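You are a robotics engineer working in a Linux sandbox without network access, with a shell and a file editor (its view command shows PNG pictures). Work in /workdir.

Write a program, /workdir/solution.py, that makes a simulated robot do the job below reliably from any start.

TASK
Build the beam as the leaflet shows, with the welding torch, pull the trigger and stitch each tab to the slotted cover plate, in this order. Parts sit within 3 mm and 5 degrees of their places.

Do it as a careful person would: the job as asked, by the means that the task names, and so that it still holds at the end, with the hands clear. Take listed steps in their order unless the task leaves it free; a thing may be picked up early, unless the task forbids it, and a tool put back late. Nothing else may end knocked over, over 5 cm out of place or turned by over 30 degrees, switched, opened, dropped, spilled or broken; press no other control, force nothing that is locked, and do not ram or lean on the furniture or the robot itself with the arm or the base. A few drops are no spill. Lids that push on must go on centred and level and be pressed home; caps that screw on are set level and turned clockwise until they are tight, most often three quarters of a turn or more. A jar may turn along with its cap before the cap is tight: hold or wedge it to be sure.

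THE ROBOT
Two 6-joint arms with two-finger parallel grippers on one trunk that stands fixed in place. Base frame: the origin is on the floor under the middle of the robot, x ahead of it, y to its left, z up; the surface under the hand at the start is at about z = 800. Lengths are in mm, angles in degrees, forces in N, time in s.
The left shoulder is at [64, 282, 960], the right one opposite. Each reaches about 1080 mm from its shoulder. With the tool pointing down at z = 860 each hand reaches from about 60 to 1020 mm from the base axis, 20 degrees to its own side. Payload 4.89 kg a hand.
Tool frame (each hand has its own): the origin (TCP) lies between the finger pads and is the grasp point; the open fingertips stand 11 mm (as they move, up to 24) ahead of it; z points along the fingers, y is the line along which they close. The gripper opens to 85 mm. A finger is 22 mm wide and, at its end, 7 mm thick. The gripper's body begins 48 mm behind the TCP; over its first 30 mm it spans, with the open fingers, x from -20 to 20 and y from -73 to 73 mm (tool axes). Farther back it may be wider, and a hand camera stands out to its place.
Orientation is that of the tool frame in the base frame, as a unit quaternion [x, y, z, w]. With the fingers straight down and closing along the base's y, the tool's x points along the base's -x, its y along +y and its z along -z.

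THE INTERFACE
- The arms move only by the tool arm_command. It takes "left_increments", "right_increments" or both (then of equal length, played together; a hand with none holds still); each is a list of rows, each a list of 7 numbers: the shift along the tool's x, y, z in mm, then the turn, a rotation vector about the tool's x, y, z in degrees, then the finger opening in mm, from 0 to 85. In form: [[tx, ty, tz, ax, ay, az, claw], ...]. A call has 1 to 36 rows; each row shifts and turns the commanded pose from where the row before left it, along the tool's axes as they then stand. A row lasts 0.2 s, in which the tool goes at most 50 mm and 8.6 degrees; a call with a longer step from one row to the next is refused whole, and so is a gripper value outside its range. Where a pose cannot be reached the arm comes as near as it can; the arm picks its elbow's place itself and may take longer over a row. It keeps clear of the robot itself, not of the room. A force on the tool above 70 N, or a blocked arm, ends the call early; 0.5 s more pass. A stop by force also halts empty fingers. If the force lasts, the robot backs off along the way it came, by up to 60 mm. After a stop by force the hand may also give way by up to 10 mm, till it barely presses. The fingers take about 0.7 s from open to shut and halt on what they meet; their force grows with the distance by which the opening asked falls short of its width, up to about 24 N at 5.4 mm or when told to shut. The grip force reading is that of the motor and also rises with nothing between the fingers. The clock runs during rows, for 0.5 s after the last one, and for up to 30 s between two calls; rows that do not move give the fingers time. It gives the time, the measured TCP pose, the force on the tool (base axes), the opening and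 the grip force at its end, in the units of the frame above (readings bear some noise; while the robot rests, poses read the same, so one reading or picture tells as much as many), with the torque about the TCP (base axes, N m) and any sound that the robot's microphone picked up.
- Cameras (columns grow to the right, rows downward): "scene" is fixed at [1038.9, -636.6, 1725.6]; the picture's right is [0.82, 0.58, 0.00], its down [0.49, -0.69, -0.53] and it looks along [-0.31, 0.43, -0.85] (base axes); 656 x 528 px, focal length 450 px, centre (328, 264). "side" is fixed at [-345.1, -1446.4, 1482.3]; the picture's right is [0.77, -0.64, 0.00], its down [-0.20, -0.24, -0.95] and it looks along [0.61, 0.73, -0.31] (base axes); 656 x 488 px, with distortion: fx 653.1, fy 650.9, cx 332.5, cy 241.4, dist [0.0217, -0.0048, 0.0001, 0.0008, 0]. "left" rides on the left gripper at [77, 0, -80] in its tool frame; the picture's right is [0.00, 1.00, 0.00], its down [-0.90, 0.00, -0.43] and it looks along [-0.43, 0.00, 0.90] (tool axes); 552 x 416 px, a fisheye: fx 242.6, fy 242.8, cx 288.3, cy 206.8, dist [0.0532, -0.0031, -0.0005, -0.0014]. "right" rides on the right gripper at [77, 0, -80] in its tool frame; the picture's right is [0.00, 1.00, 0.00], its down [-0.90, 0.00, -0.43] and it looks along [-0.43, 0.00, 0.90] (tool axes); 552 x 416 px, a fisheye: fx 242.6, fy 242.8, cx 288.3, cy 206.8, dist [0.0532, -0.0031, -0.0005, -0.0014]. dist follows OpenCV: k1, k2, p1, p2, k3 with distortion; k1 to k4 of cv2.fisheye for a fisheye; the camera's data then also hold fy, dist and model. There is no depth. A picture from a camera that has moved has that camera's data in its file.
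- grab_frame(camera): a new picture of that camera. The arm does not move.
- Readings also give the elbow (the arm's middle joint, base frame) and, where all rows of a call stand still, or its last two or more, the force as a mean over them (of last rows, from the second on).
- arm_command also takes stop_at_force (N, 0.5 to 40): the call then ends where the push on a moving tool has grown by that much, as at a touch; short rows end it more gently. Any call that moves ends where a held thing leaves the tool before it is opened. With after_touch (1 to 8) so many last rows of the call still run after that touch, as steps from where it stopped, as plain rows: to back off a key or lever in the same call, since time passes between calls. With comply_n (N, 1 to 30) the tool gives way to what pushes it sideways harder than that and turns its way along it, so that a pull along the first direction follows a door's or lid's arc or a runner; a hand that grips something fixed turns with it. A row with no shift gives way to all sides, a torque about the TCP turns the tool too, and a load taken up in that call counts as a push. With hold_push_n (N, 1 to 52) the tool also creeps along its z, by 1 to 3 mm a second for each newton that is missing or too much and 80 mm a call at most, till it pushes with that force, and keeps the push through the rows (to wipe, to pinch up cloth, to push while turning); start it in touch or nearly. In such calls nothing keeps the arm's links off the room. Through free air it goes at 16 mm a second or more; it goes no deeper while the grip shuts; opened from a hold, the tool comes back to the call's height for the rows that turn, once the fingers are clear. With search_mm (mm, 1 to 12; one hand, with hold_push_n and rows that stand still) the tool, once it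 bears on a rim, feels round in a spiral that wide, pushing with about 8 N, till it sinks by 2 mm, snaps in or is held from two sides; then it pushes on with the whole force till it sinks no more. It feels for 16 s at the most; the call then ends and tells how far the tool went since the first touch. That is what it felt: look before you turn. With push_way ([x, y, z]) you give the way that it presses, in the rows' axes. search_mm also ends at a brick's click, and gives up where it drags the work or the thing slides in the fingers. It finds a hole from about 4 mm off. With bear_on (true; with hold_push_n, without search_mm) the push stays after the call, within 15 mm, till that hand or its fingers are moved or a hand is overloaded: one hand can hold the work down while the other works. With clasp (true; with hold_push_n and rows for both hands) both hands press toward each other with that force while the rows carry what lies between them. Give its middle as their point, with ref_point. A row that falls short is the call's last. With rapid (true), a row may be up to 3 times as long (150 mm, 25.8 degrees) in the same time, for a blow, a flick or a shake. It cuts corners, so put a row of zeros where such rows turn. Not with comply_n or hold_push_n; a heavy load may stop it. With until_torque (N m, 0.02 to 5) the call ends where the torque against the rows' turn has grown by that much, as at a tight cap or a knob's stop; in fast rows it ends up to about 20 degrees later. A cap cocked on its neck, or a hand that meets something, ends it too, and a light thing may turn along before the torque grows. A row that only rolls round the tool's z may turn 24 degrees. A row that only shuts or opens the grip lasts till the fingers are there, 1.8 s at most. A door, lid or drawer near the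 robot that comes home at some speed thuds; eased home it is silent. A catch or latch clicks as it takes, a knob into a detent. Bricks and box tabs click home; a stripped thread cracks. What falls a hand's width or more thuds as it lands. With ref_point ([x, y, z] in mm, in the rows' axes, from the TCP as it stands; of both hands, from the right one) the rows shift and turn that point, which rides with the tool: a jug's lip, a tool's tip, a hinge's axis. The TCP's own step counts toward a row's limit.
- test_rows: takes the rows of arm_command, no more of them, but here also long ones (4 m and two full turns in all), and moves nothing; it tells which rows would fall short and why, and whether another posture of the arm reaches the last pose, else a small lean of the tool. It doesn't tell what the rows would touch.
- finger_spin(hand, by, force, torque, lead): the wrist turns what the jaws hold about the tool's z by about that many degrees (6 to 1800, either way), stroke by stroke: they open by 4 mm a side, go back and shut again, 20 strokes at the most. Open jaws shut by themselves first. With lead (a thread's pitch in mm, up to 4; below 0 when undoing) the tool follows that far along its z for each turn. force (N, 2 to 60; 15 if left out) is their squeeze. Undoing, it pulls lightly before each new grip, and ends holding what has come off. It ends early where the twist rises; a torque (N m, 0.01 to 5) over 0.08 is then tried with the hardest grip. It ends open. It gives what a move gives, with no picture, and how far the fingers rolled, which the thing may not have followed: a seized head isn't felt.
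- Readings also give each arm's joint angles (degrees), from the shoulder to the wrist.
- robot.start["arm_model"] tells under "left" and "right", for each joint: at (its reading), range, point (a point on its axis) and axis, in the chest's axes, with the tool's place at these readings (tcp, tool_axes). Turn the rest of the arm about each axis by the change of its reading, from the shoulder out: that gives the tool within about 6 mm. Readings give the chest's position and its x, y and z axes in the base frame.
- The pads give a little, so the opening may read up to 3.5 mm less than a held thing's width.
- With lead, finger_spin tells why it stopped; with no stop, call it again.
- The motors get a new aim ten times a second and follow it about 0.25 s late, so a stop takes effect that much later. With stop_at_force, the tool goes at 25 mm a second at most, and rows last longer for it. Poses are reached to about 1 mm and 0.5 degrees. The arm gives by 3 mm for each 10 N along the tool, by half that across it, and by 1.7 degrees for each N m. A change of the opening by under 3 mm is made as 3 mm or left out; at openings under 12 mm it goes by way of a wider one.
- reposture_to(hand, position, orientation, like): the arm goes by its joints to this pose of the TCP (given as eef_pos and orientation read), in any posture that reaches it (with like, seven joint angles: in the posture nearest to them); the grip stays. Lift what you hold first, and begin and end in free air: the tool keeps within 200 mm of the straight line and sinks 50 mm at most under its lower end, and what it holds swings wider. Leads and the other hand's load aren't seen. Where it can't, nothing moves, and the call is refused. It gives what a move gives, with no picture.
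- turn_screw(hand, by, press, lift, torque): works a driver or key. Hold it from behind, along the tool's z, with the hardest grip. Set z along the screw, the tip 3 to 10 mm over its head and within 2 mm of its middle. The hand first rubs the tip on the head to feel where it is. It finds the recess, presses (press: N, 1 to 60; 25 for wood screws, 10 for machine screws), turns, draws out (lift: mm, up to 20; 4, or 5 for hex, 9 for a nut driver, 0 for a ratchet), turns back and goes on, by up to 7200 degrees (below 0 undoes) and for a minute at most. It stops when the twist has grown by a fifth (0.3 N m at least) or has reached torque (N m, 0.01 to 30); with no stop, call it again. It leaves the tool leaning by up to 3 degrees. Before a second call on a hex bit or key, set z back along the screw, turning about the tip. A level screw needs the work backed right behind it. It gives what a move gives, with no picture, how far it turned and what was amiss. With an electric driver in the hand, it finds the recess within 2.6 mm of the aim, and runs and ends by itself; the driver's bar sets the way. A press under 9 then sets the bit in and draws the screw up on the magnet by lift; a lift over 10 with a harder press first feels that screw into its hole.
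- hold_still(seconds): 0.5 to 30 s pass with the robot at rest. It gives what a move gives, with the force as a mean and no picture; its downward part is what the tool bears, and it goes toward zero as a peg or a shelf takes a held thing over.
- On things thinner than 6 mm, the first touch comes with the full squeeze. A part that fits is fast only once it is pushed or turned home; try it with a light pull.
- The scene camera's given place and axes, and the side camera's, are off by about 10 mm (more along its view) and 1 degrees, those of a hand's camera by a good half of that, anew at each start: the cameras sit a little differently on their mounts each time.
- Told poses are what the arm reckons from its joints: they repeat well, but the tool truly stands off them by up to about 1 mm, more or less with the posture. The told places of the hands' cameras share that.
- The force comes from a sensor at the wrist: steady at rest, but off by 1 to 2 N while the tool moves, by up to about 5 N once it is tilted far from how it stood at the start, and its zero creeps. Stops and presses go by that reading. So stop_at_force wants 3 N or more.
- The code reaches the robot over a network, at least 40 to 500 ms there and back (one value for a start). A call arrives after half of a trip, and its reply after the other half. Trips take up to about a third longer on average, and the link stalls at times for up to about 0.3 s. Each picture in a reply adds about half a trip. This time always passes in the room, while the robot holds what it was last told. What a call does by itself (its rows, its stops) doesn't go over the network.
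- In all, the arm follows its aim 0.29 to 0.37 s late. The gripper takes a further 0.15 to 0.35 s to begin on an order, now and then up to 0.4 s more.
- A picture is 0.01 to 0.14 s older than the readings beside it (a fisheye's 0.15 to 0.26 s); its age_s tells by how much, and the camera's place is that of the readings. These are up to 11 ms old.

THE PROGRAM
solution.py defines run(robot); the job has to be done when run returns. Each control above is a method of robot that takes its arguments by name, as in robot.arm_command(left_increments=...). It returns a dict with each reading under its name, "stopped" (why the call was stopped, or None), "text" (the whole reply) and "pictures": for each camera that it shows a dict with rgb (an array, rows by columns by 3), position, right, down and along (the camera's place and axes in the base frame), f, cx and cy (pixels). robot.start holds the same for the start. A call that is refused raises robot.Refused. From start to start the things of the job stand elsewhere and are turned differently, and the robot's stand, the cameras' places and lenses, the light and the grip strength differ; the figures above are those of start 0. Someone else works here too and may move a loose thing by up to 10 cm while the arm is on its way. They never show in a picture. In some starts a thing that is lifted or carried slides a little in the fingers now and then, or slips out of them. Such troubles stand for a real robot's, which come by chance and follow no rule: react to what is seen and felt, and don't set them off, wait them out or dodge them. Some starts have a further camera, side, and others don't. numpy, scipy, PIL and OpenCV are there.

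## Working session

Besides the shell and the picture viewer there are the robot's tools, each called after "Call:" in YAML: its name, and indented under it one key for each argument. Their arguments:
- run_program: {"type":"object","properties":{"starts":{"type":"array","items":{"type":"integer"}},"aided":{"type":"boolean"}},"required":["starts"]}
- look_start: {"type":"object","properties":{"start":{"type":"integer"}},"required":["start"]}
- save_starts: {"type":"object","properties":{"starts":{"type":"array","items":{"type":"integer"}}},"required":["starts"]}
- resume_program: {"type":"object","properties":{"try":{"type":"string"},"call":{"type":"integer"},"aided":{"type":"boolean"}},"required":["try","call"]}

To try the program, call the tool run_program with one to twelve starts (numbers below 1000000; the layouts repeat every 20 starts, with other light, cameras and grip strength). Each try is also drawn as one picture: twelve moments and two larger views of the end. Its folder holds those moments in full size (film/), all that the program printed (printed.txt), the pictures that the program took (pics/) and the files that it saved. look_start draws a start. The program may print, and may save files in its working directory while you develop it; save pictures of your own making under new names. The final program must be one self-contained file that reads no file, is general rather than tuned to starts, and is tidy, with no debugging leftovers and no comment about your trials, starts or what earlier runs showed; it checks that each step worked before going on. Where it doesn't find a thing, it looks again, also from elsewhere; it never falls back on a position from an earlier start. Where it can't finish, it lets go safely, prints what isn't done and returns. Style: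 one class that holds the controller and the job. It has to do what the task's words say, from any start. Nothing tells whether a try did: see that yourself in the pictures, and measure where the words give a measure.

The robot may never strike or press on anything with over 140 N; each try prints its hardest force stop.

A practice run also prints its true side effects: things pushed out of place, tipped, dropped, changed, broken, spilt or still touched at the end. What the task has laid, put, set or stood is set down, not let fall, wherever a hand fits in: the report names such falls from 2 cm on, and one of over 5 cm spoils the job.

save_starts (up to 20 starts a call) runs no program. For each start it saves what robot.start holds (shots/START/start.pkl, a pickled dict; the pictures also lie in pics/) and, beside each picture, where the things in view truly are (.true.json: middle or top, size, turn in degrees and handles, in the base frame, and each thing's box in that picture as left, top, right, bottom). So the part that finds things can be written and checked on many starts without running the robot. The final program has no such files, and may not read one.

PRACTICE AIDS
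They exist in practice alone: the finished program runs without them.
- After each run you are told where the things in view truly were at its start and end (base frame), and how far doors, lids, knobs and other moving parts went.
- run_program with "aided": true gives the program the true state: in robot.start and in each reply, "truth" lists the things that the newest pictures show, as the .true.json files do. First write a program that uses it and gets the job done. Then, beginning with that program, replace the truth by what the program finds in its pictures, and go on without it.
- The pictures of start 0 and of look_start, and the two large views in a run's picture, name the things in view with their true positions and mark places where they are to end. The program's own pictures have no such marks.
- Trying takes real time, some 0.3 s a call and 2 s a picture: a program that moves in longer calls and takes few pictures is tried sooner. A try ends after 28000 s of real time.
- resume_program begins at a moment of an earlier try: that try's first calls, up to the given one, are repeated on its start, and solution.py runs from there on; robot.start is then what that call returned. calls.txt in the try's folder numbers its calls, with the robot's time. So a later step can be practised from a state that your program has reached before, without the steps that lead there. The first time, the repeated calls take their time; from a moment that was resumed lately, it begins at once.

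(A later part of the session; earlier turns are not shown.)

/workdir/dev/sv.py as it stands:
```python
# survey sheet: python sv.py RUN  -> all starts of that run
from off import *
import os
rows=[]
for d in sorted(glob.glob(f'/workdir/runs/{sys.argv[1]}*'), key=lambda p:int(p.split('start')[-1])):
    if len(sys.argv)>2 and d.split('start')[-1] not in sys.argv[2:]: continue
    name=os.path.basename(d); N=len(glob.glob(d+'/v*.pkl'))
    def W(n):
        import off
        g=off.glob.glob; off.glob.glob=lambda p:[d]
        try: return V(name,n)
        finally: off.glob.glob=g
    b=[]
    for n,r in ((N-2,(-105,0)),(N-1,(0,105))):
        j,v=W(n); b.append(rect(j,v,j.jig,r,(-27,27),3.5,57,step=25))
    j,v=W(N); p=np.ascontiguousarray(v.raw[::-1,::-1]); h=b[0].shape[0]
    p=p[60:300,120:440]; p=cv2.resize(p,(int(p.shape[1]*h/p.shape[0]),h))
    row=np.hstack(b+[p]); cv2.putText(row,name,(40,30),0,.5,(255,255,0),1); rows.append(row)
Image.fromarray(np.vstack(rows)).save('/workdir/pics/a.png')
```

Call:
run_program:
  starts: [53,54,55,56,57,58,59,60]

```text
start 53: the program ran to its end; ended at 665 s after 343 calls; force stops 0; side effects: none; picture: runs/071_start53/film.png
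truly, at the start (base frame, mm): long notched rail middle [612.0, 294.0, 829.0], turned -1.0 degrees; long notched rail middle [611.0, 254.0, 829.0], turned -1.0 degrees; short cross rib middle [529.0, 186.0, 831.0], turned -91.0 degrees; short cross rib middle [583.0, 185.0, 831.0], turned -91.0 degrees; short cross rib middle [637.0, 184.0, 831.0], turned -91.0 degrees; short cross rib middle [691.0, 182.0, 831.0], turned -91.0 degrees; slotted cover plate middle [608.0, 88.0, 827.0], turned -1.0 degrees; welding torch middle [745.0, -241.0, 814.0], turned -144.0 degrees; trigger mode dial middle [730.0, 495.0, 1068.0], turned to 0.0 degrees (shut 0.0, open 70.0); beam parts board middle [610.0, 182.0, 812.0], turned -91.0 degrees; welding magnet middle [555.0, 376.0, 808.0], turned 10.0 degrees; beam jig middle [585.0, -85.0, 813.0], turned -90.0 degrees; steel test coupon middle [550.0, -285.0, 803.0], turned -86.0 degrees; gas nozzle middle [720.0, -67.0, 813.0], turned -144.0 degrees; steel test coupon middle [653.0, -313.0, 803.0], turned -88.0 degrees; torch trigger middle [761.0, -318.0, 815.0], slid to -0.0 (shut 0.0, open 4.0)
truly, at the end (base frame, mm): long notched rail middle [565.0, -86.0, 832.0], turned -90.0 degrees; long notched rail middle [606.0, -85.0, 832.0], turned -90.0 degrees; short cross rib middle [585.0, -160.0, 834.0], turned 0.0 degrees; short cross rib middle [586.0, -110.0, 834.0], turned 0.0 degrees; short cross rib middle [586.0, -61.0, 834.0], turned 0.0 degrees; short cross rib middle [586.0, -11.0, 834.0], turned 0.0 degrees; slotted cover plate middle [585.0, -86.0, 854.0], turned -90.0 degrees; welding torch middle [743.0, -241.0, 814.0], turned -144.0 degrees; beam jig middle [585.0, -85.0, 813.0], turned -90.0 degrees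; gas nozzle middle [718.0, -67.0, 813.0], turned -144.0 degrees; beam parts board middle [610.0, 182.0, 812.0], turned -91.0 degrees; steel test coupon middle [550.0, -285.0, 803.0], turned -86.0 degrees; steel test coupon middle [653.0, -313.0, 803.0], turned -88.0 degrees; wire brush middle [545.0, -550.0, 820.0], turned 93.0 degrees; leaflet middle [865.0, 160.0, 933.0], turned -90.0 degrees; torch trigger middle [760.0, -317.0, 815.0], slid to -0.0 (shut 0.0, open 4.0)
truly, parts that move: trigger mode dial turns from 0 (shut) to 70 (open) degrees: 0 at the start, 0 to 0 on the way, 0 at the end; torch trigger slides from 0 (shut) to 4 (open) mm: -0 at the start, -0 to 4.1 on the way, -0 at the end; gas test button slides from 0 (shut) to 4 (open) mm: -0 at the start, -0 to -0 on the way, -0 at the end; current dial turns from 0 (shut) to 200 (open) degrees: 100 at the start, 100 to 100 on the way, 100 at the end
The beam is built, each tab is stitched and the torch is back in its place.

start 54: the program ran to its end; ended at 836 s after 351 calls; force stops 0; side effects: none; picture: runs/071_start54/film.png
truly, at the start (base frame, mm): long notched rail middle [665.0, 247.0, 829.0], turned 0.0 degrees; long notched rail middle [665.0, 207.0, 829.0], turned 0.0 degrees; short cross rib middle [584.0, 137.0, 831.0], turned -90.0 degrees; short cross rib middle [638.0, 137.0, 831.0], turned -90.0 degrees; short cross rib middle [692.0, 137.0, 831.0], turned -90.0 degrees; short cross rib middle [746.0, 137.0, 831.0], turned -90.0 degrees; slotted cover plate middle [665.0, 41.0, 827.0], turned 0.0 degrees; welding torch middle [795.0, -291.0, 814.0], turned -144.0 degrees; trigger mode dial middle [780.0, 445.0, 1068.0], turned to 0.0 degrees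 (shut 0.0, open 70.0); gas test button middle [783.0, 512.0, 985.0], slid to -0.0 (shut 0.0, open 4.0); current dial middle [780.0, 565.0, 1068.0], turned to 100.0 degrees (shut 0.0, open 200.0); welder power switch middle [780.0, 580.0, 985.0], turned to 90.0 degrees (shut 0.0, open 90.0); welding magnet middle [605.0, 326.0, 808.0], turned 10.0 degrees; magnetic earth clamp middle [595.0, 465.0, 831.0], turned -90.0 degrees; earth plug middle [758.0, 570.0, 875.0], turned -90.0 degrees; beam parts board middle [665.0, 135.0, 812.0], turned -90.0 degrees
truly, at the end (base frame, mm): long notched rail middle [615.0, -136.0, 832.0], turned -90.0 degrees; long notched rail middle [655.0, -135.0, 832.0], turned -90.0 degrees; short cross rib middle [635.0, -210.0, 834.0], turned 0.0 degrees; short cross rib middle [635.0, -160.0, 834.0], turned 0.0 degrees; short cross rib middle [635.0, -110.0, 834.0], turned 0.0 degrees; short cross rib middle [635.0, -61.0, 834.0], turned 0.0 degrees; slotted cover plate middle [635.0, -135.0, 854.0], turned -90.0 degrees; welding torch middle [793.0, -291.0, 814.0], turned -143.0 degrees; beam jig middle [635.0, -135.0, 813.0], turned -90.0 degrees; gas nozzle middle [767.0, -117.0, 813.0], turned -143.0 degrees; beam parts board middle [665.0, 135.0, 812.0], turned -90.0 degrees; steel test coupon middle [600.0, -335.0, 803.0], turned -86.0 degrees; steel test coupon middle [686.0, -356.0, 803.0], turned -82.0 degrees; leaflet middle [910.0, 110.0, 933.0], turned -90.0 degrees; torch trigger middle [810.0, -367.0, 815.0], slid to -0.0 (shut 0.0, open 4.0); wire brush middle [595.0, -600.0, 820.0], turned 93.0 degrees
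truly, parts that move: trigger mode dial turns from 0 (shut) to 70 (open) degrees: 0 at the start, 0 to 0 on the way, 0 at the end; gas test button slides from 0 (shut) to 4 (open) mm: -0 at the start, -0 to -0 on the way, -0 at the end; current dial turns from 0 (shut) to 200 (open) degrees: 100 at the start, 100 to 100 on the way, 100 at the end; welder power switch turns from 0 (shut) to 90 (open) degrees: 90 at the start, 90 to 90 on the way, 90 at the end; torch trigger slides from 0 (shut) to 4 (open) mm: -0 at the start, -0 to 4 on the way, -0 at the end
The beam is built, each tab is stitched and the torch is back in its place.

start 55: the program ran to its end; ended at 817 s after 400 calls; force stops 0; side effects: none; picture: runs/071_start55/film.png
truly, at the start (base frame, mm): long notched rail middle [765.0, 247.0, 829.0], turned 0.0 degrees; long notched rail middle [765.0, 207.0, 829.0], turned 0.0 degrees; short cross rib middle [684.0, 137.0, 831.0], turned -90.0 degrees; short cross rib middle [738.0, 137.0, 831.0], turned -90.0 degrees; short cross rib middle [792.0, 137.0, 831.0], turned -90.0 degrees; short cross rib middle [846.0, 137.0, 831.0], turned -90.0 degrees; slotted cover plate middle [765.0, 41.0, 827.0], turned 0.0 degrees; welding torch middle [895.0, -291.0, 814.0], turned -144.0 degrees; steel test coupon middle [700.0, -335.0, 803.0], turned -86.0 degrees; welding magnet middle [705.0, 326.0, 808.0], turned 10.0 degrees; beam jig middle [735.0, -135.0, 813.0], turned -90.0 degrees; trigger mode dial middle [880.0, 445.0, 1068.0], turned to 0.0 degrees (shut 0.0, open 70.0); magnetic earth clamp middle [695.0, 465.0, 831.0], turned -90.0 degrees; beam parts board middle [765.0, 135.0, 812.0], turned -90.0 degrees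; current dial middle [880.0, 565.0, 1068.0], turned to 100.0 degrees (shut 0.0, open 200.0); steel test coupon middle [850.0, -356.0, 803.0], turned -109.0 degrees
truly, at the end (base frame, mm): long notched rail middle [715.0, -135.0, 832.0], turned -90.0 degrees; long notched rail middle [755.0, -136.0, 832.0], turned -90.0 degrees; short cross rib middle [734.0, -211.0, 834.0], turned 0.0 degrees; short cross rib middle [735.0, -161.0, 834.0], turned 0.0 degrees; short cross rib middle [735.0, -111.0, 834.0], turned 0.0 degrees; short cross rib middle [735.0, -61.0, 834.0], turned 0.0 degrees; slotted cover plate middle [735.0, -135.0, 854.0], turned -90.0 degrees; welding torch middle [890.0, -291.0, 814.0], turned -143.0 degrees; beam jig middle [735.0, -135.0, 813.0], turned -90.0 degrees; gas nozzle middle [862.0, -118.0, 813.0], turned -143.0 degrees; beam parts board middle [765.0, 135.0, 812.0], turned -90.0 degrees; steel test coupon middle [700.0, -335.0, 803.0], turned -86.0 degrees; steel test coupon middle [858.0, -358.0, 803.0], turned -118.0 degrees; leaflet middle [1015.0, 110.0, 933.0], turned -90.0 degrees; torch trigger middle [907.0, -367.0, 815.0], slid to -0.0 (shut 0.0, open 4.0); flat steel plate middle [1021.0, -308.0, 803.0], turned -79.0 degrees
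truly, parts that move: trigger mode dial turns from 0 (shut) to 70 (open) degrees: 0 at the start, 0 to 0 on the way, 0 at the end; current dial turns from 0 (shut) to 200 (open) degrees: 100 at the start, 100 to 100 on the way, 100 at the end; torch trigger slides from 0 (shut) to 4 (open) mm: -0 at the start, -0 to 4.1 on the way, -0 at the end; welder power switch turns from 0 (shut) to 90 (open) degrees: 90 at the start, 90 to 90 on the way, 90 at the end
The beam is built, each tab is stitched and the torch is back in its place.

start 56: the program ran to its end; ended at 721 s after 321 calls; force stops 0; side effects: none; picture: runs/071_start56/film.png
truly, at the start (base frame, mm): long notched rail middle [665.0, 347.0, 829.0], turned 0.0 degrees; long notched rail middle [665.0, 307.0, 829.0], turned 0.0 degrees; short cross rib middle [584.0, 237.0, 831.0], turned -90.0 degrees; short cross rib middle [638.0, 237.0, 831.0], turned -90.0 degrees; short cross rib middle [692.0, 237.0, 831.0], turned -90.0 degrees; short cross rib middle [746.0, 237.0, 831.0], turned -90.0 degrees; slotted cover plate middle [665.0, 141.0, 827.0], turned 0.0 degrees; welding torch middle [795.0, -191.0, 814.0], turned -144.0 degrees; trigger mode dial middle [780.0, 545.0, 1068.0], turned to 0.0 degrees (shut 0.0, open 70.0); welding magnet middle [605.0, 426.0, 808.0], turned 10.0 degrees; beam parts board middle [665.0, 235.0, 812.0], turned -90.0 degrees; gas test button middle [783.0, 612.0, 985.0], slid to -0.0 (shut 0.0, open 4.0); magnetic earth clamp middle [595.0, 565.0, 831.0], turned -90.0 degrees; steel test coupon middle [600.0, -235.0, 803.0], turned -86.0 degrees; leaflet middle [915.0, 210.0, 933.0], turned -90.0 degrees; beam jig middle [635.0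, -35.0, 813.0], turned -90.0 degrees
truly, at the end (base frame, mm): long notched rail middle [615.0, -36.0, 832.0], turned -90.0 degrees; long notched rail middle [655.0, -36.0, 832.0], turned -90.0 degrees; short cross rib middle [635.0, -110.0, 834.0], turned 0.0 degrees; short cross rib middle [635.0, -61.0, 834.0], turned 0.0 degrees; short cross rib middle [636.0, -11.0, 834.0], turned 0.0 degrees; short cross rib middle [636.0, 39.0, 834.0], turned 0.0 degrees; slotted cover plate middle [636.0, -36.0, 854.0], turned -90.0 degrees; welding torch middle [794.0, -190.0, 814.0], turned -144.0 degrees; beam jig middle [635.0, -35.0, 813.0], turned -90.0 degrees; gas nozzle middle [769.0, -16.0, 813.0], turned -144.0 degrees; beam parts board middle [665.0, 235.0, 812.0], turned -90.0 degrees; steel test coupon middle [600.0, -235.0, 803.0], turned -86.0 degrees; steel test coupon middle [724.0, -254.0, 803.0], turned -100.0 degrees; wire brush middle [595.0, -500.0, 820.0], turned 93.0 degrees; leaflet middle [915.0, 210.0, 933.0], turned -90.0 degrees; torch trigger middle [810.0, -267.0, 815.0], slid to -0.0 (shut 0.0, open 4.0)
truly, parts that move: trigger mode dial turns from 0 (shut) to 70 (open) degrees: 0 at the start, 0 to 0 on the way, 0 at the end; gas test button slides from 0 (shut) to 4 (open) mm: -0 at the start, -0 to -0 on the way, -0 at the end; torch trigger slides from 0 (shut) to 4 (open) mm: -0 at the start, -0 to 4.1 on the way, -0 at the end; current dial turns from 0 (shut) to 200 (open) degrees: 100 at the start, 100 to 100 on the way, 100 at the end
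The beam is built, each tab is stitched and the torch is back in its place.

start 57: the program ran to its end; ended at 605 s after 317 calls; force stops 0; side effects: none; picture: runs/071_start57/film.png
truly, at the start (base frame, mm): long notched rail middle [615.0, 347.0, 829.0], turned 0.0 degrees; long notched rail middle [615.0, 307.0, 829.0], turned 0.0 degrees; short cross rib middle [534.0, 237.0, 831.0], turned -90.0 degrees; short cross rib middle [588.0, 237.0, 831.0], turned -90.0 degrees; short cross rib middle [642.0, 237.0, 831.0], turned -90.0 degrees; short cross rib middle [696.0, 237.0, 831.0], turned -90.0 degrees; slotted cover plate middle [615.0, 141.0, 827.0], turned 0.0 degrees; welding torch middle [745.0, -191.0, 814.0], turned -144.0 degrees; trigger mode dial middle [730.0, 545.0, 1068.0], turned to 0.0 degrees (shut 0.0, open 70.0); gas test button middle [732.0, 612.0, 985.0], slid to -0.0 (shut 0.0, open 4.0); current dial middle [730.0, 665.0, 1068.0], turned to 100.0 degrees (shut 0.0, open 200.0); welding magnet middle [555.0, 426.0, 808.0], turned 10.0 degrees; welder power switch middle [730.0, 680.0, 985.0], turned to 90.0 degrees (shut 0.0, open 90.0); magnetic earth clamp middle [545.0, 565.0, 831.0], turned -90.0 degrees; beam jig middle [585.0, -35.0, 813.0], turned -90.0 degrees; steel test coupon middle [550.0, -235.0, 803.0], turned -86.0 degrees
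truly, at the end (base frame, mm): long notched rail middle [565.0, -35.0, 832.0], turned -90.0 degrees; long notched rail middle [605.0, -35.0, 832.0], turned -90.0 degrees; short cross rib middle [585.0, -111.0, 834.0], turned 0.0 degrees; short cross rib middle [586.0, -61.0, 834.0], turned 0.0 degrees; short cross rib middle [586.0, -11.0, 834.0], turned 0.0 degrees; short cross rib middle [586.0, 39.0, 834.0], turned 0.0 degrees; slotted cover plate middle [585.0, -36.0, 854.0], turned -90.0 degrees; welding torch middle [743.0, -190.0, 814.0], turned -143.0 degrees; beam jig middle [585.0, -35.0, 813.0], turned -90.0 degrees; gas nozzle middle [717.0, -16.0, 813.0], turned -143.0 degrees; beam parts board middle [615.0, 235.0, 812.0], turned -90.0 degrees; steel test coupon middle [550.0, -235.0, 803.0], turned -86.0 degrees; wire brush middle [545.0, -500.0, 820.0], turned 93.0 degrees; steel test coupon middle [646.0, -255.0, 803.0], turned -71.0 degrees; leaflet middle [865.0, 210.0, 933.0], turned -90.0 degrees; torch trigger middle [760.0, -267.0, 815.0], slid to -0.0 (shut 0.0, open 4.0)
truly, parts that move: trigger mode dial turns from 0 (shut) to 70 (open) degrees: 0 at the start, 0 to 0 on the way, 0 at the end; gas test button slides from 0 (shut) to 4 (open) mm: -0 at the start, -0 to -0 on the way, -0 at the end; current dial turns from 0 (shut) to 200 (open) degrees: 100 at the start, 100 to 100 on the way, 100 at the end; welder power switch turns from 0 (shut) to 90 (open) degrees: 90 at the start, 90 to 90 on the way, 90 at the end; torch trigger slides from 0 (shut) to 4 (open) mm: -0 at the start, -0 to 4.1 on the way, -0 at the end
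The beam is built, each tab is stitched and the torch is back in its place.

start 58: the program ran to its end; ended at 722 s after 372 calls; force stops 0; side effects: none; picture: runs/071_start58/film.png
truly, at the start (base frame, mm): long notched rail middle [615.0, 247.0, 829.0], turned 0.0 degrees; long notched rail middle [615.0, 207.0, 829.0], turned 0.0 degrees; short cross rib middle [534.0, 137.0, 831.0], turned -90.0 degrees; short cross rib middle [588.0, 137.0, 831.0], turned -90.0 degrees; short cross rib middle [642.0, 137.0, 831.0], turned -90.0 degrees; short cross rib middle [696.0, 137.0, 831.0], turned -90.0 degrees; slotted cover plate middle [615.0, 41.0, 827.0], turned 0.0 degrees; welding torch middle [745.0, -291.0, 814.0], turned -144.0 degrees; trigger mode dial middle [730.0, 445.0, 1068.0], turned to 0.0 degrees (shut 0.0, open 70.0); welding magnet middle [555.0, 326.0, 808.0], turned 10.0 degrees; beam jig middle [585.0, -135.0, 813.0], turned -90.0 degrees; steel test coupon middle [550.0, -335.0, 803.0], turned -86.0 degrees; magnetic earth clamp middle [545.0, 465.0, 831.0], turned -90.0 degrees; steel test coupon middle [652.0, -342.0, 803.0], turned -89.0 degrees; beam parts board middle [615.0, 135.0, 812.0], turned -90.0 degrees; gas nozzle middle [720.0, -117.0, 813.0], turned -144.0 degrees
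truly, at the end (base frame, mm): long notched rail middle [565.0, -137.0, 832.0], turned -90.0 degrees; long notched rail middle [605.0, -137.0, 832.0], turned -90.0 degrees; short cross rib middle [585.0, -212.0, 834.0], turned 0.0 degrees; short cross rib middle [585.0, -163.0, 834.0], turned 0.0 degrees; short cross rib middle [585.0, -112.0, 834.0], turned 0.0 degrees; short cross rib middle [586.0, -62.0, 834.0], turned 0.0 degrees; slotted cover plate middle [585.0, -137.0, 854.0], turned -90.0 degrees; welding torch middle [742.0, -291.0, 814.0], turned -143.0 degrees; beam jig middle [585.0, -137.0, 813.0], turned -90.0 degrees; gas nozzle middle [716.0, -117.0, 813.0], turned -143.0 degrees; beam parts board middle [615.0, 135.0, 812.0], turned -90.0 degrees; steel test coupon middle [550.0, -335.0, 803.0], turned -86.0 degrees; steel test coupon middle [652.0, -342.0, 803.0], turned -89.0 degrees; leaflet middle [865.0, 110.0, 933.0], turned -90.0 degrees; wire brush middle [545.0, -600.0, 820.0], turned 93.0 degrees; torch trigger middle [759.0, -368.0, 815.0], slid to -0.0 (shut 0.0, open 4.0)
truly, parts that move: trigger mode dial turns from 0 (shut) to 70 (open) degrees: 0 at the start, 0 to 0 on the way, 0 at the end; torch trigger slides from 0 (shut) to 4 (open) mm: -0 at the start, -0 to 4 on the way, -0 at the end; current dial turns from 0 (shut) to 200 (open) degrees: 100 at the start, 100 to 100 on the way, 100 at the end; gas test button slides from 0 (shut) to 4 (open) mm: -0 at the start, -0 to -0 on the way, -0 at the end
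The beam is built, each tab is stitched and the torch is back in its place.

start 59: the program ran to its end; ended at 705 s after 330 calls; force stops 0; side effects: none; picture: runs/071_start59/film.png
truly, at the start (base frame, mm): long notched rail middle [615.0, 297.0, 829.0], turned 0.0 degrees; long notched rail middle [615.0, 257.0, 829.0], turned 0.0 degrees; short cross rib middle [534.0, 187.0, 831.0], turned -90.0 degrees; short cross rib middle [588.0, 187.0, 831.0], turned -90.0 degrees; short cross rib middle [642.0, 187.0, 831.0], turned -90.0 degrees; short cross rib middle [696.0, 187.0, 831.0], turned -90.0 degrees; slotted cover plate middle [615.0, 91.0, 827.0], turned 0.0 degrees; welding torch middle [745.0, -241.0, 814.0], turned -144.0 degrees; beam jig middle [585.0, -85.0, 813.0], turned -90.0 degrees; steel test coupon middle [550.0, -285.0, 803.0], turned -86.0 degrees; gas nozzle middle [720.0, -67.0, 813.0], turned -144.0 degrees; steel test coupon middle [696.0, -307.0, 803.0], turned -82.0 degrees; welding magnet middle [555.0, 376.0, 808.0], turned 10.0 degrees; torch trigger middle [761.0, -318.0, 815.0], slid to -0.0 (shut 0.0, open 4.0); gas test button middle [733.0, 562.0, 985.0], slid to -0.0 (shut 0.0, open 4.0); beam parts board middle [615.0, 185.0, 812.0], turned -90.0 degrees
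truly, at the end (base frame, mm): long notched rail middle [565.0, -86.0, 832.0], turned -90.0 degrees; long notched rail middle [605.0, -86.0, 832.0], turned -90.0 degrees; short cross rib middle [585.0, -161.0, 834.0], turned 1.0 degrees; short cross rib middle [585.0, -111.0, 834.0], turned 0.0 degrees; short cross rib middle [585.0, -61.0, 834.0], turned 0.0 degrees; short cross rib middle [585.0, -11.0, 834.0], turned 0.0 degrees; slotted cover plate middle [585.0, -85.0, 854.0], turned -90.0 degrees; welding torch middle [743.0, -242.0, 814.0], turned -144.0 degrees; beam jig middle [585.0, -85.0, 813.0], turned -90.0 degrees; gas nozzle middle [718.0, -68.0, 813.0], turned -144.0 degrees; beam parts board middle [615.0, 185.0, 812.0], turned -90.0 degrees; steel test coupon middle [550.0, -285.0, 803.0], turned -86.0 degrees; steel test coupon middle [696.0, -307.0, 803.0], turned -82.0 degrees; wire brush middle [545.0, -550.0, 820.0], turned 93.0 degrees; leaflet middle [865.0, 160.0, 933.0], turned -90.0 degrees; torch trigger middle [760.0, -318.0, 815.0], slid to -0.0 (shut 0.0, open 4.0)
truly, parts that move: torch trigger slides from 0 (shut) to 4 (open) mm: -0 at the start, -0 to 4.1 on the way, -0 at the end; gas test button slides from 0 (shut) to 4 (open) mm: -0 at the start, -0 to -0 on the way, -0 at the end; current dial turns from 0 (shut) to 200 (open) degrees: 100 at the start, 100 to 100 on the way, 100 at the end; trigger mode dial turns from 0 (shut) to 70 (open) degrees: 0 at the start, 0 to 0 on the way, 0 at the end; welder power switch turns from 0 (shut) to 90 (open) degrees: 90 at the start, 90 to 90 on the way, 90 at the end
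The beam is built, each tab is stitched and the torch is back in its place.

start 60: the program ran to its end; ended at 659 s after 325 calls; force stops 0; side effects: none; picture: runs/071_start60/film.png
truly, at the start (base frame, mm): long notched rail middle [665.0, 197.0, 829.0], turned 0.0 degrees; long notched rail middle [665.0, 157.0, 829.0], turned 0.0 degrees; short cross rib middle [584.0, 87.0, 831.0], turned -90.0 degrees; short cross rib middle [638.0, 87.0, 831.0], turned -90.0 degrees; short cross rib middle [692.0, 87.0, 831.0], turned -90.0 degrees; short cross rib middle [746.0, 87.0, 831.0], turned -90.0 degrees; slotted cover plate middle [665.0, -9.0, 827.0], turned 0.0 degrees; welding torch middle [795.0, -341.0, 814.0], turned -144.0 degrees; beam parts board middle [665.0, 85.0, 812.0], turned -90.0 degrees; welding magnet middle [605.0, 276.0, 808.0], turned 10.0 degrees; steel test coupon middle [600.0, -385.0, 803.0], turned -86.0 degrees; steel test coupon middle [682.0, -393.0, 803.0], turned -94.0 degrees; trigger mode dial middle [780.0, 395.0, 1068.0], turned to 0.0 degrees (shut 0.0, open 70.0); beam jig middle [635.0, -185.0, 813.0], turned -90.0 degrees; magnetic earth clamp middle [595.0, 415.0, 831.0], turned -90.0 degrees; torch trigger middle [811.0, -418.0, 815.0], slid to -0.0 (shut 0.0, open 4.0)
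truly, at the end (base frame, mm): long notched rail middle [615.0, -185.0, 832.0], turned -90.0 degrees; long notched rail middle [655.0, -186.0, 832.0], turned -90.0 degrees; short cross rib middle [636.0, -260.0, 834.0], turned 0.0 degrees; short cross rib middle [636.0, -210.0, 835.0], turned 0.0 degrees; short cross rib middle [636.0, -160.0, 834.0], turned 0.0 degrees; short cross rib middle [636.0, -110.0, 835.0], turned 0.0 degrees; slotted cover plate middle [635.0, -186.0, 855.0], turned -90.0 degrees; welding torch middle [791.0, -341.0, 814.0], turned -143.0 degrees; beam jig middle [635.0, -185.0, 813.0], turned -90.0 degrees; gas nozzle middle [764.0, -167.0, 813.0], turned -143.0 degrees; beam parts board middle [665.0, 85.0, 812.0], turned -90.0 degrees; steel test coupon middle [600.0, -385.0, 803.0], turned -86.0 degrees; steel test coupon middle [682.0, -393.0, 803.0], turned -94.0 degrees; leaflet middle [908.0, 62.0, 933.0], turned -91.0 degrees; torch trigger middle [808.0, -417.0, 815.0], slid to -0.0 (shut 0.0, open 4.0); flat steel plate middle [908.0, -329.0, 803.0], turned -88.0 degrees
truly, parts that move: trigger mode dial turns from 0 (shut) to 70 (open) degrees: 0 at the start, 0 to 0 on the way, 0 at the end; torch trigger slides from 0 (shut) to 4 (open) mm: -0 at the start, -0 to 4.1 on the way, -0 at the end; current dial turns from 0 (shut) to 200 (open) degrees: 100 at the start, 100 to 100 on the way, 100 at the end; gas test button slides from 0 (shut) to 4 (open) mm: -0 at the start, -0 to -0 on the way, -0 at the end; welder power switch turns from 0 (shut) to 90 (open) degrees: 90 at the start, 90 to 90 on the way, 90 at the end
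The beam is built, each tab is stitched and the torch is back in its place.
```

```bash
cd /workdir/dev; python sv.py 071; cd ..; grep "MOVE\|SHORT\|search\|touch\|steepen\|missed" runs/071*/log.txt | grep -v " pic \|click" | cut -c10-170 | head -30; for s in 53 54 55 56 57 58 59 60; do echo -n "$s: inserts "; grep "s insert" runs/071_start$s/log.txt | awk '{printf "%s ", $5}'; echo; done
```

```text
start55/log.txt:371s MOVE stopped in row 4 (left hand): the held thing left the tool; the commanded pose is now the measured one [] ['fit_part', 'pick', 'rise', 
start55/log.txt:385s search [846.2 138. ] 0.86 [845.82 137.19 809.13   0.3    0.49  90.2 ]
start55/log.txt:686s steepen 3.13
start56/log.txt:601s steepen 3.34
start58/log.txt:86s MOVE stopped in row 3 (left hand): the held thing left the tool; the commanded pose is now the measured one [] ['fit_part', 'pick', 'rise', '
start58/log.txt:99s search [615.1 206.2] 0.87 [614.47 206.81 809.52   0.84   0.18  -0.55]
start58/log.txt:570s steepen 4.0
53: inserts 4.5 5.0 4.5 4.8 4.7 0.0 -0.2 0.2 -0.3 -0.0 0.3 
54: inserts 7.0 7.1 6.9 7.4 0.0 0.1 0.1 0.4 0.1 -0.2 1.0 
55: inserts 7.5 7.5 7.7 8.0 7.7 7.0 6.1 6.8 -0.1 -0.2 5.7 0.1 0.0 0.7 
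56: inserts 0.1 0.1 4.3 3.6 -0.1 -0.2 0.7 
57: inserts 0.5 0.1 0.1 0.1 0.0 -0.3 0.8 
58: inserts 4.7 4.4 5.1 4.5 4.7 -0.1 -0.8 3.4 5.9 0.1 0.6 
59: inserts 12.5 12.5 14.3 -0.3 0.0 0.2 0.3 0.0 0.0 0.3 
60: inserts 0.0 0.2 0.3 0.0 0.0 0.2 0.7 
```

View /workdir/pics/a.png

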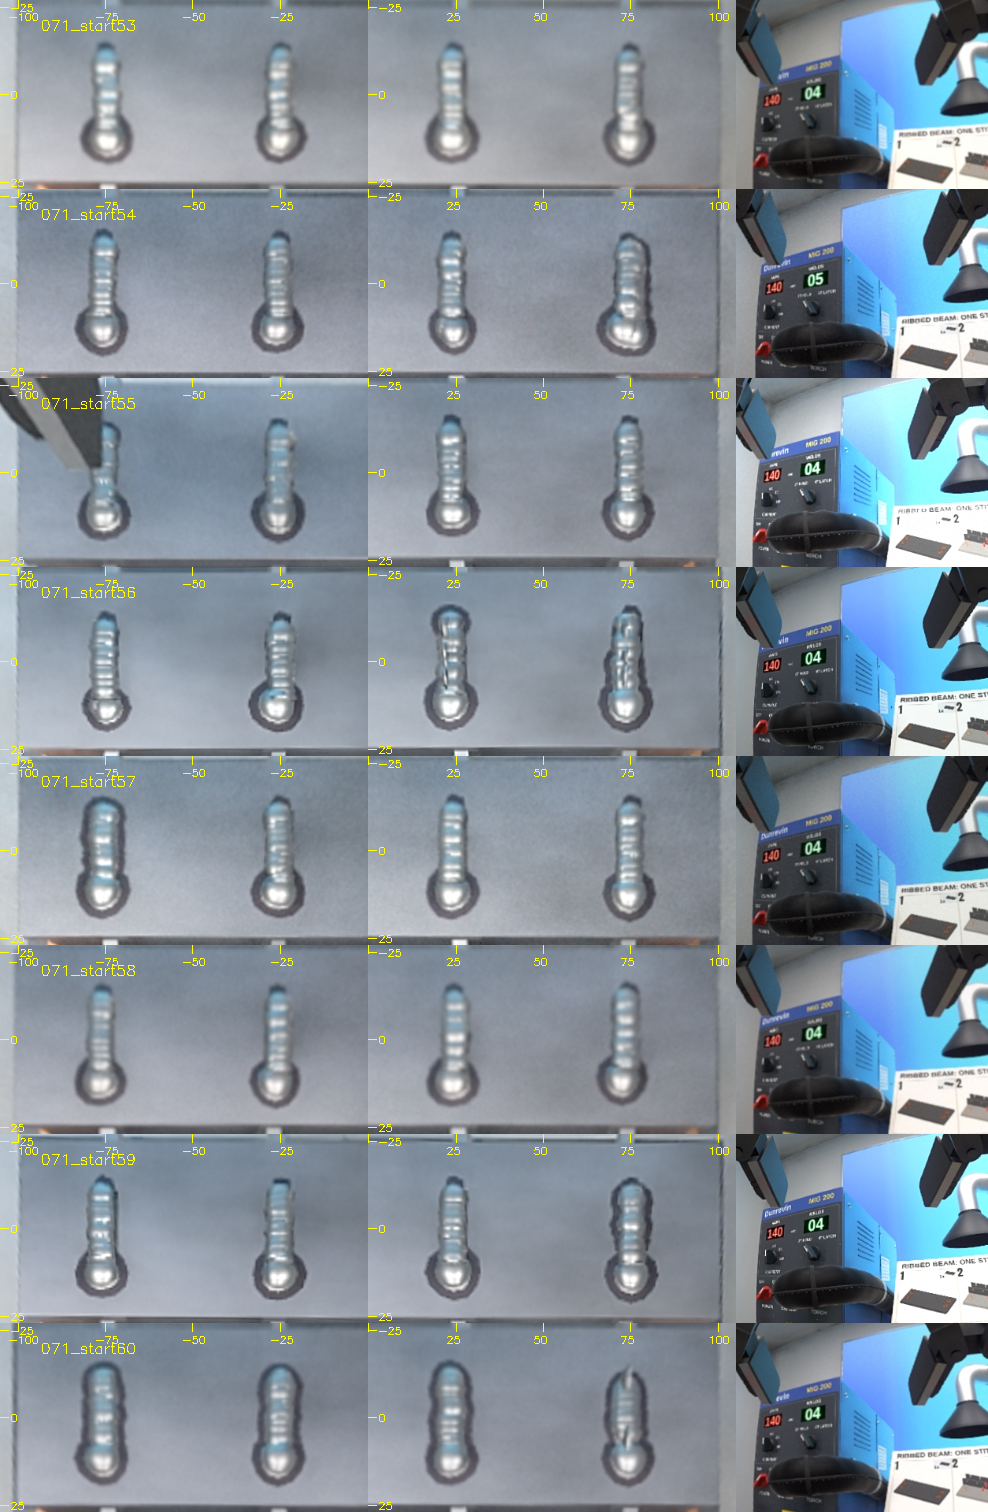

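```bash
cd /workdir; cat dev/final.py; cat dev/mk.sh; wc -l src/*; cat src/p0_head.py src/p1_move.py
```

```text
import glob,re
src=''.join(open(f).read() for f in sorted(glob.glob('/workdir/src/p*.py')))
src=''.join(l for l in src.splitlines(True) if not l.strip().startswith('self.note('))
assert 'note(' not in src
compile(src,'s','exec')
open('/workdir/solution.py','w').write(src)
for i,l in enumerate(src.splitlines(),1):
    if len(l)>120: print(i,len(l),l.strip()[:60])
print(len(src.splitlines()),'lines')
#!/bin/bash
cd /workdir; cat src/p[0-8]*.py dev/dbg.py dev/$1.py > solution.py; python -m py_compile solution.py
  180 src/p0_head.py
  146 src/p1_move.py
  198 src/p2_see.py
  141 src/p3_find.py
   86 src/p3_search.py
  221 src/p4_build.py
  140 src/p5_torch.py
  135 src/p6_weld.py
   48 src/p7_job.py
    4 src/p9_run.py
 1299 total
"""Builds the tab-and-slot beam in its jig, then stitches each tab to the cover plate with the welding torch.

Everything is measured with the hand cameras by fitting edge models of the things to their pictures.
Poses are 4 x 4 matrices; lengths are in mm, angles in degrees.
"""
from types import SimpleNamespace

import cv2
import numpy as np
from scipy.optimize import least_squares
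from scipy.spatial.transform import Rotation


def vec(*values):
    return np.array(values, float)


def unit(v):
    return v / (np.linalg.norm(v, axis=-1, keepdims=True) + 1e-12)


def pose(x=0., y=0., z=0., rx=0., ry=0., rz=0.):
    """A shift and a rotation vector as a pose."""
    T = np.eye(4)
    T[:3, :3] = Rotation.from_rotvec([rx, ry, rz], degrees=True).as_matrix()
    T[:3, 3] = x, y, z
    return T


def parts_of(T):
    """The six numbers that give this pose."""
    return np.r_[T[:3, 3], Rotation.from_matrix(T[:3, :3]).as_rotvec(degrees=True)]


def inv(T):
    return np.linalg.inv(T)


def apply(T, points):
    return np.asarray(points, float) @ T[:3, :3].T + T[:3, 3]


def placed(T, position):
    """The orientation of T at another position."""
    T = T.copy()
    T[:3, 3] = position
    return T


def between(start, goal, share, about=None):
    """The pose at this share of the way from start to goal, on which the origin or the point about goes straight."""
    pivot = pose() if about is None else pose(*apply(inv(start), about))
    return start @ pivot @ pose(*share * parts_of(inv(start @ pivot) @ goal @ pivot)) @ inv(pivot)


def heading(T):
    return np.degrees(np.arctan2(T[1, 0], T[0, 0]))


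def distinct(scored, count):
    """Of (score, pose) pairs, so many of the best poses that are not alike."""
    best = []
    for _, T in sorted(scored, key=lambda pair: -pair[0]):
        if len(best) < count and all(np.linalg.norm((T - B)[:3, 3]) > 15 or T[:3, 0] @ B[:3, 0] < .97 for B in best):
            best.append(T)
    return best


def fingertips(opening):
    """How far the fingertips stand ahead of the TCP."""
    return 24 - 13 * (opening / 85) ** 2


def spread(**spans):
    """A grid of changes of pose; each of x, y, z, rx, ry, rz that is named takes (farthest, step)."""
    axes = [np.arange(-far, far + step / 2, step)
            for far, step in (spans.get(name, (0, 1)) for name in ('x', 'y', 'z', 'rx', 'ry', 'rz'))]
    return np.stack(np.meshgrid(*axes), -1).reshape(-1, 6)


def solid(boxes, step=5.):
    """A model made of boxes (x0, x1, y0, y1, z0, z1), with points along the outer edges of their union."""
    boxes = np.sort(np.array(boxes, float).reshape(-1, 3, 2), axis=2)
    points, ways, outward = [], [], []
    for box in boxes:
        for k in range(3):
            i, j = (k + 1) % 3, (k + 2) % 3
            count = max(1, round(np.ptp(box[k]) / step))
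            for side_i in (0, 1):
                for side_j in (0, 1):
                    p, out = np.zeros((count, 3)), np.zeros((count, 3))
                    p[:, k] = box[k, 0] + (np.arange(count) + .5) / count * np.ptp(box[k])
                    p[:, i], p[:, j] = box[i, side_i], box[j, side_j]
                    out[:, i], out[:, j] = 2 * side_i - 1, 2 * side_j - 1
                    beside = [p + .05 * out * (1 - 2 * np.eye(3)[flip]) for flip in (i, j, k)]
                    covered = np.array([((q[:, None] > boxes[..., 0]) & (q[:, None] < boxes[..., 1])).all(2).any(1)
                                        for q in beside]).any(0)
                    points += list(p[~covered])
                    outward += list(out[~covered])
                    ways += [np.eye(3)[k]] * int((~covered).sum())
    return SimpleNamespace(boxes=boxes, points=np.array(points), ways=np.array(ways), outward=np.array(outward),
                           flanks=None)


def lathed(flanks, rings, core, step=3.):
    """A model that is round about x, from its flanks (x0, radius0, x1, radius1), edges (x, radius) and core box."""
    turn = np.radians(np.arange(0, 360, 12))
    circle = np.stack([0 * turn, np.cos(turn), np.sin(turn)], 1)
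    outward = np.concatenate([circle] * len(rings))
    points = np.concatenate([vec(x, 0, 0) + radius * circle for x, radius in rings])
    samples = [(x0 + k * (x1 - x0), r0 + k * (r1 - r0), (r1 - r0) / (x1 - x0)) for x0, r0, x1, r1 in flanks
               for k in np.arange(.5 * step, x1 - x0, step) / (x1 - x0)]
    return SimpleNamespace(boxes=vec(*core).reshape(1, 3, 2), points=points, ways=np.cross(vec(1, 0, 0), outward),
                           outward=outward, flanks=np.array(samples))


def comb(length, gaps, width):
    """The stretches of a length that remain between gaps of this width."""
    cuts = [-length / 2] + [g + s * width / 2 for g in gaps for s in (-1, 1)] + [length / 2]
    return list(zip(cuts[::2], cuts[1::2]))


# Each thing's x runs along its length, and its origin is in the middle of its underside.
TABLE_Z = 800.
STATIONS = (-75., -25., 25., 75.)
RAIL = solid([(-100, 100, -2, 2, 0, 20)] + [(a, b, -2, 2, 20, 38.6) for a, b in comb(200, STATIONS, 4.8)]
             + [(a, b, -2, 2, 38.6, 40) for a, b in comb(200, STATIONS, 7)], 4)
RIB = solid([(-35, 35, -2, 2, 20, 40), (-10, 10, -2, 2, 40, 43.6), (-9, 9, -1.1, 1.1, 43.6, 45)]
            + [(a, b, -2, 2, 0, 20) for a, b in comb(70, (-20, 20), 4.8)], 3)
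COVER = solid([(-100, 100, s * 10.85, s * 25, 0, 5) for s in (-1, 1)]
              + [(a, b, -10.85, 10.85, 0, 5) for a, b in comb(200, STATIONS, 5.7)], 2.5)
JIG = solid([(-120, 120, -60, 60, 0, 12)]
            + [(e * 88, e * 100.7, y + s * 2.7, y + s * 8, 12, 26) for e in (-1, 1) for y in (-20, 20) for s in (-1, 1)]
            + [(e * 100.7, e * 105.7, y - 8, y + 8, 12, 26) for e in (-1, 1) for y in (-20, 20)], 4)
RAIL_HOLDERS, RIB_HOLDERS = (72, 112), (-81, -27, 27, 81)
BOARD = solid([(-115, 115, -130, 130, 0, 9)] + [(-104, 104, y - 6.5, y + 6.5, 9, 18) for y in RAIL_HOLDERS]
              + [(x - 6.5, x + 6.5, -37, 41, 9, 18) for x in RIB_HOLDERS], 7)

HERE = np.eye(4)

# The torch's x runs along its handle, and its y points to the trigger. The nozzle's origin is the wire's tip.
HANDLE = lathed([(-54, 15.3, -42, 17.4), (9, 16.5, 21, 16.2), (21, 16.2, 45, 18), (45, 18, 65, 17.6),
                 (65, 17.6, 79, 14.8), (83, 15, 89, 15)], [(81.5, 14.7), (91.5, 13.7)], (-58, 92, -11, 11, -11, 11))
TRIGGER = solid([(26.2, 61.4, 19.8, 25.8, -5, 5)], 3)
NOZZLE = lathed([(-89, 10.5, -77, 12), (-64, 13.7, -54, 13.6), (-49, 11.4, -33, 11), (-33, 11, -15, 9.1)],
                [(-92.8, 8.4), (-72.8, 12.3), (-13, 8.6)], (-92, -14, -5, 5, -5, 5), 2)
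TIP = pose(317.8, 91.5, 0, rz=38)
TORCH = [(HANDLE, HERE), (TRIGGER, HERE), (NOZZLE, TIP)]
LYING = pose(z=16.3, ry=.55)
NECK = TIP @ pose(-104)
CARRY_GRIP = pose(-7, 0, 8.5, ry=-15) @ pose(rx=180)
NECK_GRIP = NECK @ pose(ry=-10) @ pose(z=5, rx=180)
TRIGGER_GRIP = pose(38, 2, -23, rx=180)

NOZZLE_SCREEN = vec(-100, -11, -12, 12, -12, 12, -13, 1, -1.2, 1.2, -1.2, 1.2).reshape(2, 3, 2)
COVER_TOP = 57.
STRIKE, FINISH = 13., -9.5  # across the plate: just beyond one end of a slot, and at the other end of its tab
WELDING = vec(-8, 38, 29)  # the torch's yaw, pitch and roll
WIRE_SLOPE = 41.  # much flatter, and the nozzle's rim would touch before the wire
BEAD = vec(-8, 8, -16, 21, 57.5, 58).reshape(1, 3, 2)

DOWN = np.diag([-1., 1., -1., 1.])
CAMERA_AT = vec(77, 0, -80)
CAMERA_ALONG = vec(-.43, 0, .903)
CAMERA_OFFSET = vec(0, -35.1, -105.3)  # CAMERA_AT along the camera's own axes
WRIST = vec(-45, 100, -45, 45, -300, -65).reshape(1, 3, 2)
WRIST_ROLL = 171.
CARRY_Z = 925.
FEELING = ((0, 0), (.8, 0), (-.8, 0), (0, 1), (0, -1), (1.6, 0), (-1.6, 0), (1, 1), (-1, -1), (1, -1), (-1, 1))
HANDS = ('left', 'right')
OTHER = {'left': 'right', 'right': 'left'}
WAYS = np.array([pose(rz=turn)[:3, 0] for turn in np.arange(0, 180, 22.5)] + [(0, 0, 1)]
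                + [(pose(rz=turn) @ pose(ry=45))[:3, 0] for turn in range(0, 360, 90)])


class Trouble(Exception):
    """A step did not work."""


class BeamJob:
    """The controller and the job."""

    def __init__(self, robot):
        self.robot = robot
        self.last = robot.start
        self.aim = {hand: self.measured(hand) for hand in HANDS}
        self.opening = {hand: min(85., self.width(hand)) for hand in HANDS}
        self.axis = {hand: vec(*robot.start['arm_model'][hand]['point'][0][:2]) for hand in HANDS}
        self.mount = {hand: HERE for hand in (*HANDS, None)}
        self.jig = self.board = self.torch = self.torch_home = self.in_left = self.in_right = None
        self.open_tabs, self.struck = sorted(STATIONS, reverse=True), {}
        self.parts = (
            [SimpleNamespace(name='rail', model=RAIL, home=pose(0, y, 9), place=pose(0, at, 12), thick=4,
                             grip=46, entry=14) for y, at in zip(RAIL_HOLDERS, (-20, 20))]
            + [SimpleNamespace(name='rib', model=RIB, home=pose(x, 2, 9, rz=90), place=pose(at, 0, 12, rz=90),
                               thick=4, grip=46, entry=40) for x, at in zip(RIB_HOLDERS, STATIONS)]
            + [SimpleNamespace(name='cover plate', model=COVER, home=pose(0, -94, 25), place=pose(0, 0, 52),
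                               thick=50, grip=13, entry=5)])
        for part in self.parts:
            part.state = 'waiting'

    # ------------------------------------------------------------------ moving

    def measured(self, hand):
        T = np.eye(4)
        T[:3, :3] = Rotation.from_quat(self.last[hand + '_orientation']).as_matrix()
        return placed(T, self.last[hand + '_eef_pos'])

    def width(self, hand):
        return self.last[hand + '_grip_width']

    def send(self, paths, **options):
        """Plays a row to each pose of each hand's path. Returns why the robot stopped early, or None.

        The robot takes shifts to a tenth of a millimetre, so each row makes up for the rounding of the one before.
        """
        for first in range(0, max(map(len, paths.values())), 36):
            rows = {hand + '_increments': [] for hand in paths}
            for hand, path in paths.items():
                for T in path[first:first + 36]:
                    change = parts_of(inv(self.aim[hand]) @ T)
                    row = [*change[:3].round(1).tolist(), *change[3:].round(2).tolist()]
                    self.aim[hand] = self.aim[hand] @ pose(*row)
                    rows[hand + '_increments'].append([*row, float(self.opening[hand])])
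            self.last = self.robot.arm_command(**rows, **options)
            if self.last['stopped']:
                self.aim.update({hand: self.measured(hand) for hand in paths})
                break
            short = [hand for hand in paths if f'{hand} hand out of reach' in self.last['text']]
            if short:
                self.note('SHORT', {h: (parts_of(self.aim[h]), parts_of(self.measured(h)), self.last[h + '_joint angles']) for h in short})
                missed = max(np.linalg.norm((self.aim[hand] - self.measured(hand))[:3, 3]) for hand in short)
                self.last = self.robot.hold_still(seconds=1)
                self.aim.update({hand: self.measured(hand) for hand in short})
                if missed > 20:
                    raise Trouble('a pose is out of reach')
        return self.last['stopped']

    def move(self, goals, step=35., turn=8., rest=0, about=None, **options):
        """Takes each hand straight to its goal; about is a point that rides along and goes straight instead.

        Returns why the move stopped early, or None.
        """
        starts = {hand: self.aim[hand] for hand in goals}
        lags = {hand: starts[hand][:3, 3] - self.measured(hand)[:3, 3] for hand in goals}
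        count = 1
        for hand, goal in goals.items():
            change = parts_of(inv(starts[hand]) @ goal)
            angle, arm = np.linalg.norm(change[3:]), 0 if about is None else np.linalg.norm(about - goal[:3, 3])
            length = max(np.linalg.norm(change[:3]), np.radians(angle) * arm)
            count = max(count, int(np.ceil(max(length / step, angle / turn))))
        stopped = self.send({hand: [between(starts[hand], goal, min(1, (k + 1) / count), about)
                                    for k in range(count + rest)] for hand, goal in goals.items()}, **options)
        if stopped and 'on the row' in stopped:
            for hand, goal in goals.items():
                way = goal[:3, 3] - starts[hand][:3, 3]
                done = (self.measured(hand)[:3, 3] + lags[hand] - starts[hand][:3, 3]) @ way / max(way @ way, 1e-6)
                self.aim[hand] = between(starts[hand], goal, np.clip(done, 0, 1))
        return stopped

    def go(self, hand, goal, opening=None, **options):
        if opening is not None:
            self.opening[hand] = opening
        return self.move({hand: goal}, **options)

    def shifted(self, hand, goal):
        """The pose to command so that the measured pose becomes goal, given how the arm lags its aim now."""
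        here, aim = self.measured(hand), self.aim[hand]
        return placed(goal @ inv(here) @ aim, aim[:3, 3] + goal[:3, 3] - here[:3, 3])

    def settle(self, hand, goal):
        """Brings the measured pose onto goal as closely as the arm allows, unless something holds it off."""
        for _ in range(4):
            error, lag = (parts_of(inv(self.measured(hand)) @ T) for T in (goal, self.aim[hand]))
            if np.linalg.norm(error[:3]) < .2 and np.linalg.norm(error[3:]) < .1:
                return
            if np.linalg.norm(lag[:3]) > 4:
                self.go(hand, goal, step=15, rest=2)
                return
            if self.go(hand, self.shifted(hand, goal), step=15, rest=2):
                return

    def grip(self, hand, opening):
        self.go(hand, self.aim[hand], opening, rest=5)
        return self.width(hand)

    def rise(self, hand, height, step=20):
        if self.aim[hand][2, 3] < height - 1:
            return self.go(hand, placed(self.aim[hand], [*self.aim[hand][:2, 3], height]), step=step)

    def overreach(self, hand, goal):
        """By how much the wrist would lie beyond its comfortable reach."""
        wrist = apply(goal, vec(0, 0, -242)) - (*self.axis[hand], 960)
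        radius = np.sqrt(wrist[:2] @ wrist[:2] - 127 ** 2)
        turn = np.arctan2(wrist[1], wrist[0]) + np.sign(self.axis[hand][1]) * np.arctan2(127, radius)
        link = 100 * unit(np.cross(vec(np.sin(turn), -np.cos(turn), 0), goal[:3, 2]))
        return np.hypot(radius - link[:2] @ vec(np.cos(turn), np.sin(turn)), wrist[2] - link[2]) - 805

    def reachable(self, hand, goal):
        """The goal, drawn in toward the arm as far as its reach demands."""
        inward = unit(self.axis[hand] - apply(goal, vec(0, 0, -242))[:2])
        return pose(*inward * max(0., self.overreach(hand, goal) + 10)) @ goal

    def park(self, hand):
        side = np.sign(self.axis[hand][1])
        goal = pose(400, side * 400, 1060) @ DOWN
        if not np.allclose(self.aim[hand], goal, atol=.2):
            self.rise(hand, 960)
            self.go(hand, goal, step=45)

    def picture(self, hand):
        return self.view_of(self.robot.grab_frame(camera=hand)['pictures'][hand], hand)

    def look_from(self, hand, goal, opening=None):
        self.go(hand, self.reachable(hand, goal), opening, step=45, rest=2)
        lag = parts_of(inv(self.measured(hand)) @ self.aim[hand])
        if np.linalg.norm(lag[:3]) > 1.8 or np.linalg.norm(lag[3:]) > .8:
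            self.last = self.robot.hold_still(seconds=.5)
            self.note('SYNC', hand, lag, parts_of(inv(self.measured(hand)) @ self.aim[hand]))
            self.aim[hand] = self.measured(hand)
        return self.picture(hand)

    def look_at(self, hand, target, distance, yaw=0., tilt=0., opening=None):
        turned = pose(rz=yaw) @ pose(ry=tilt) @ DOWN
        goal = placed(turned, target - turned[:3, :3] @ (CAMERA_AT + distance * CAMERA_ALONG))
        return self.look_from(hand, goal, opening)
```

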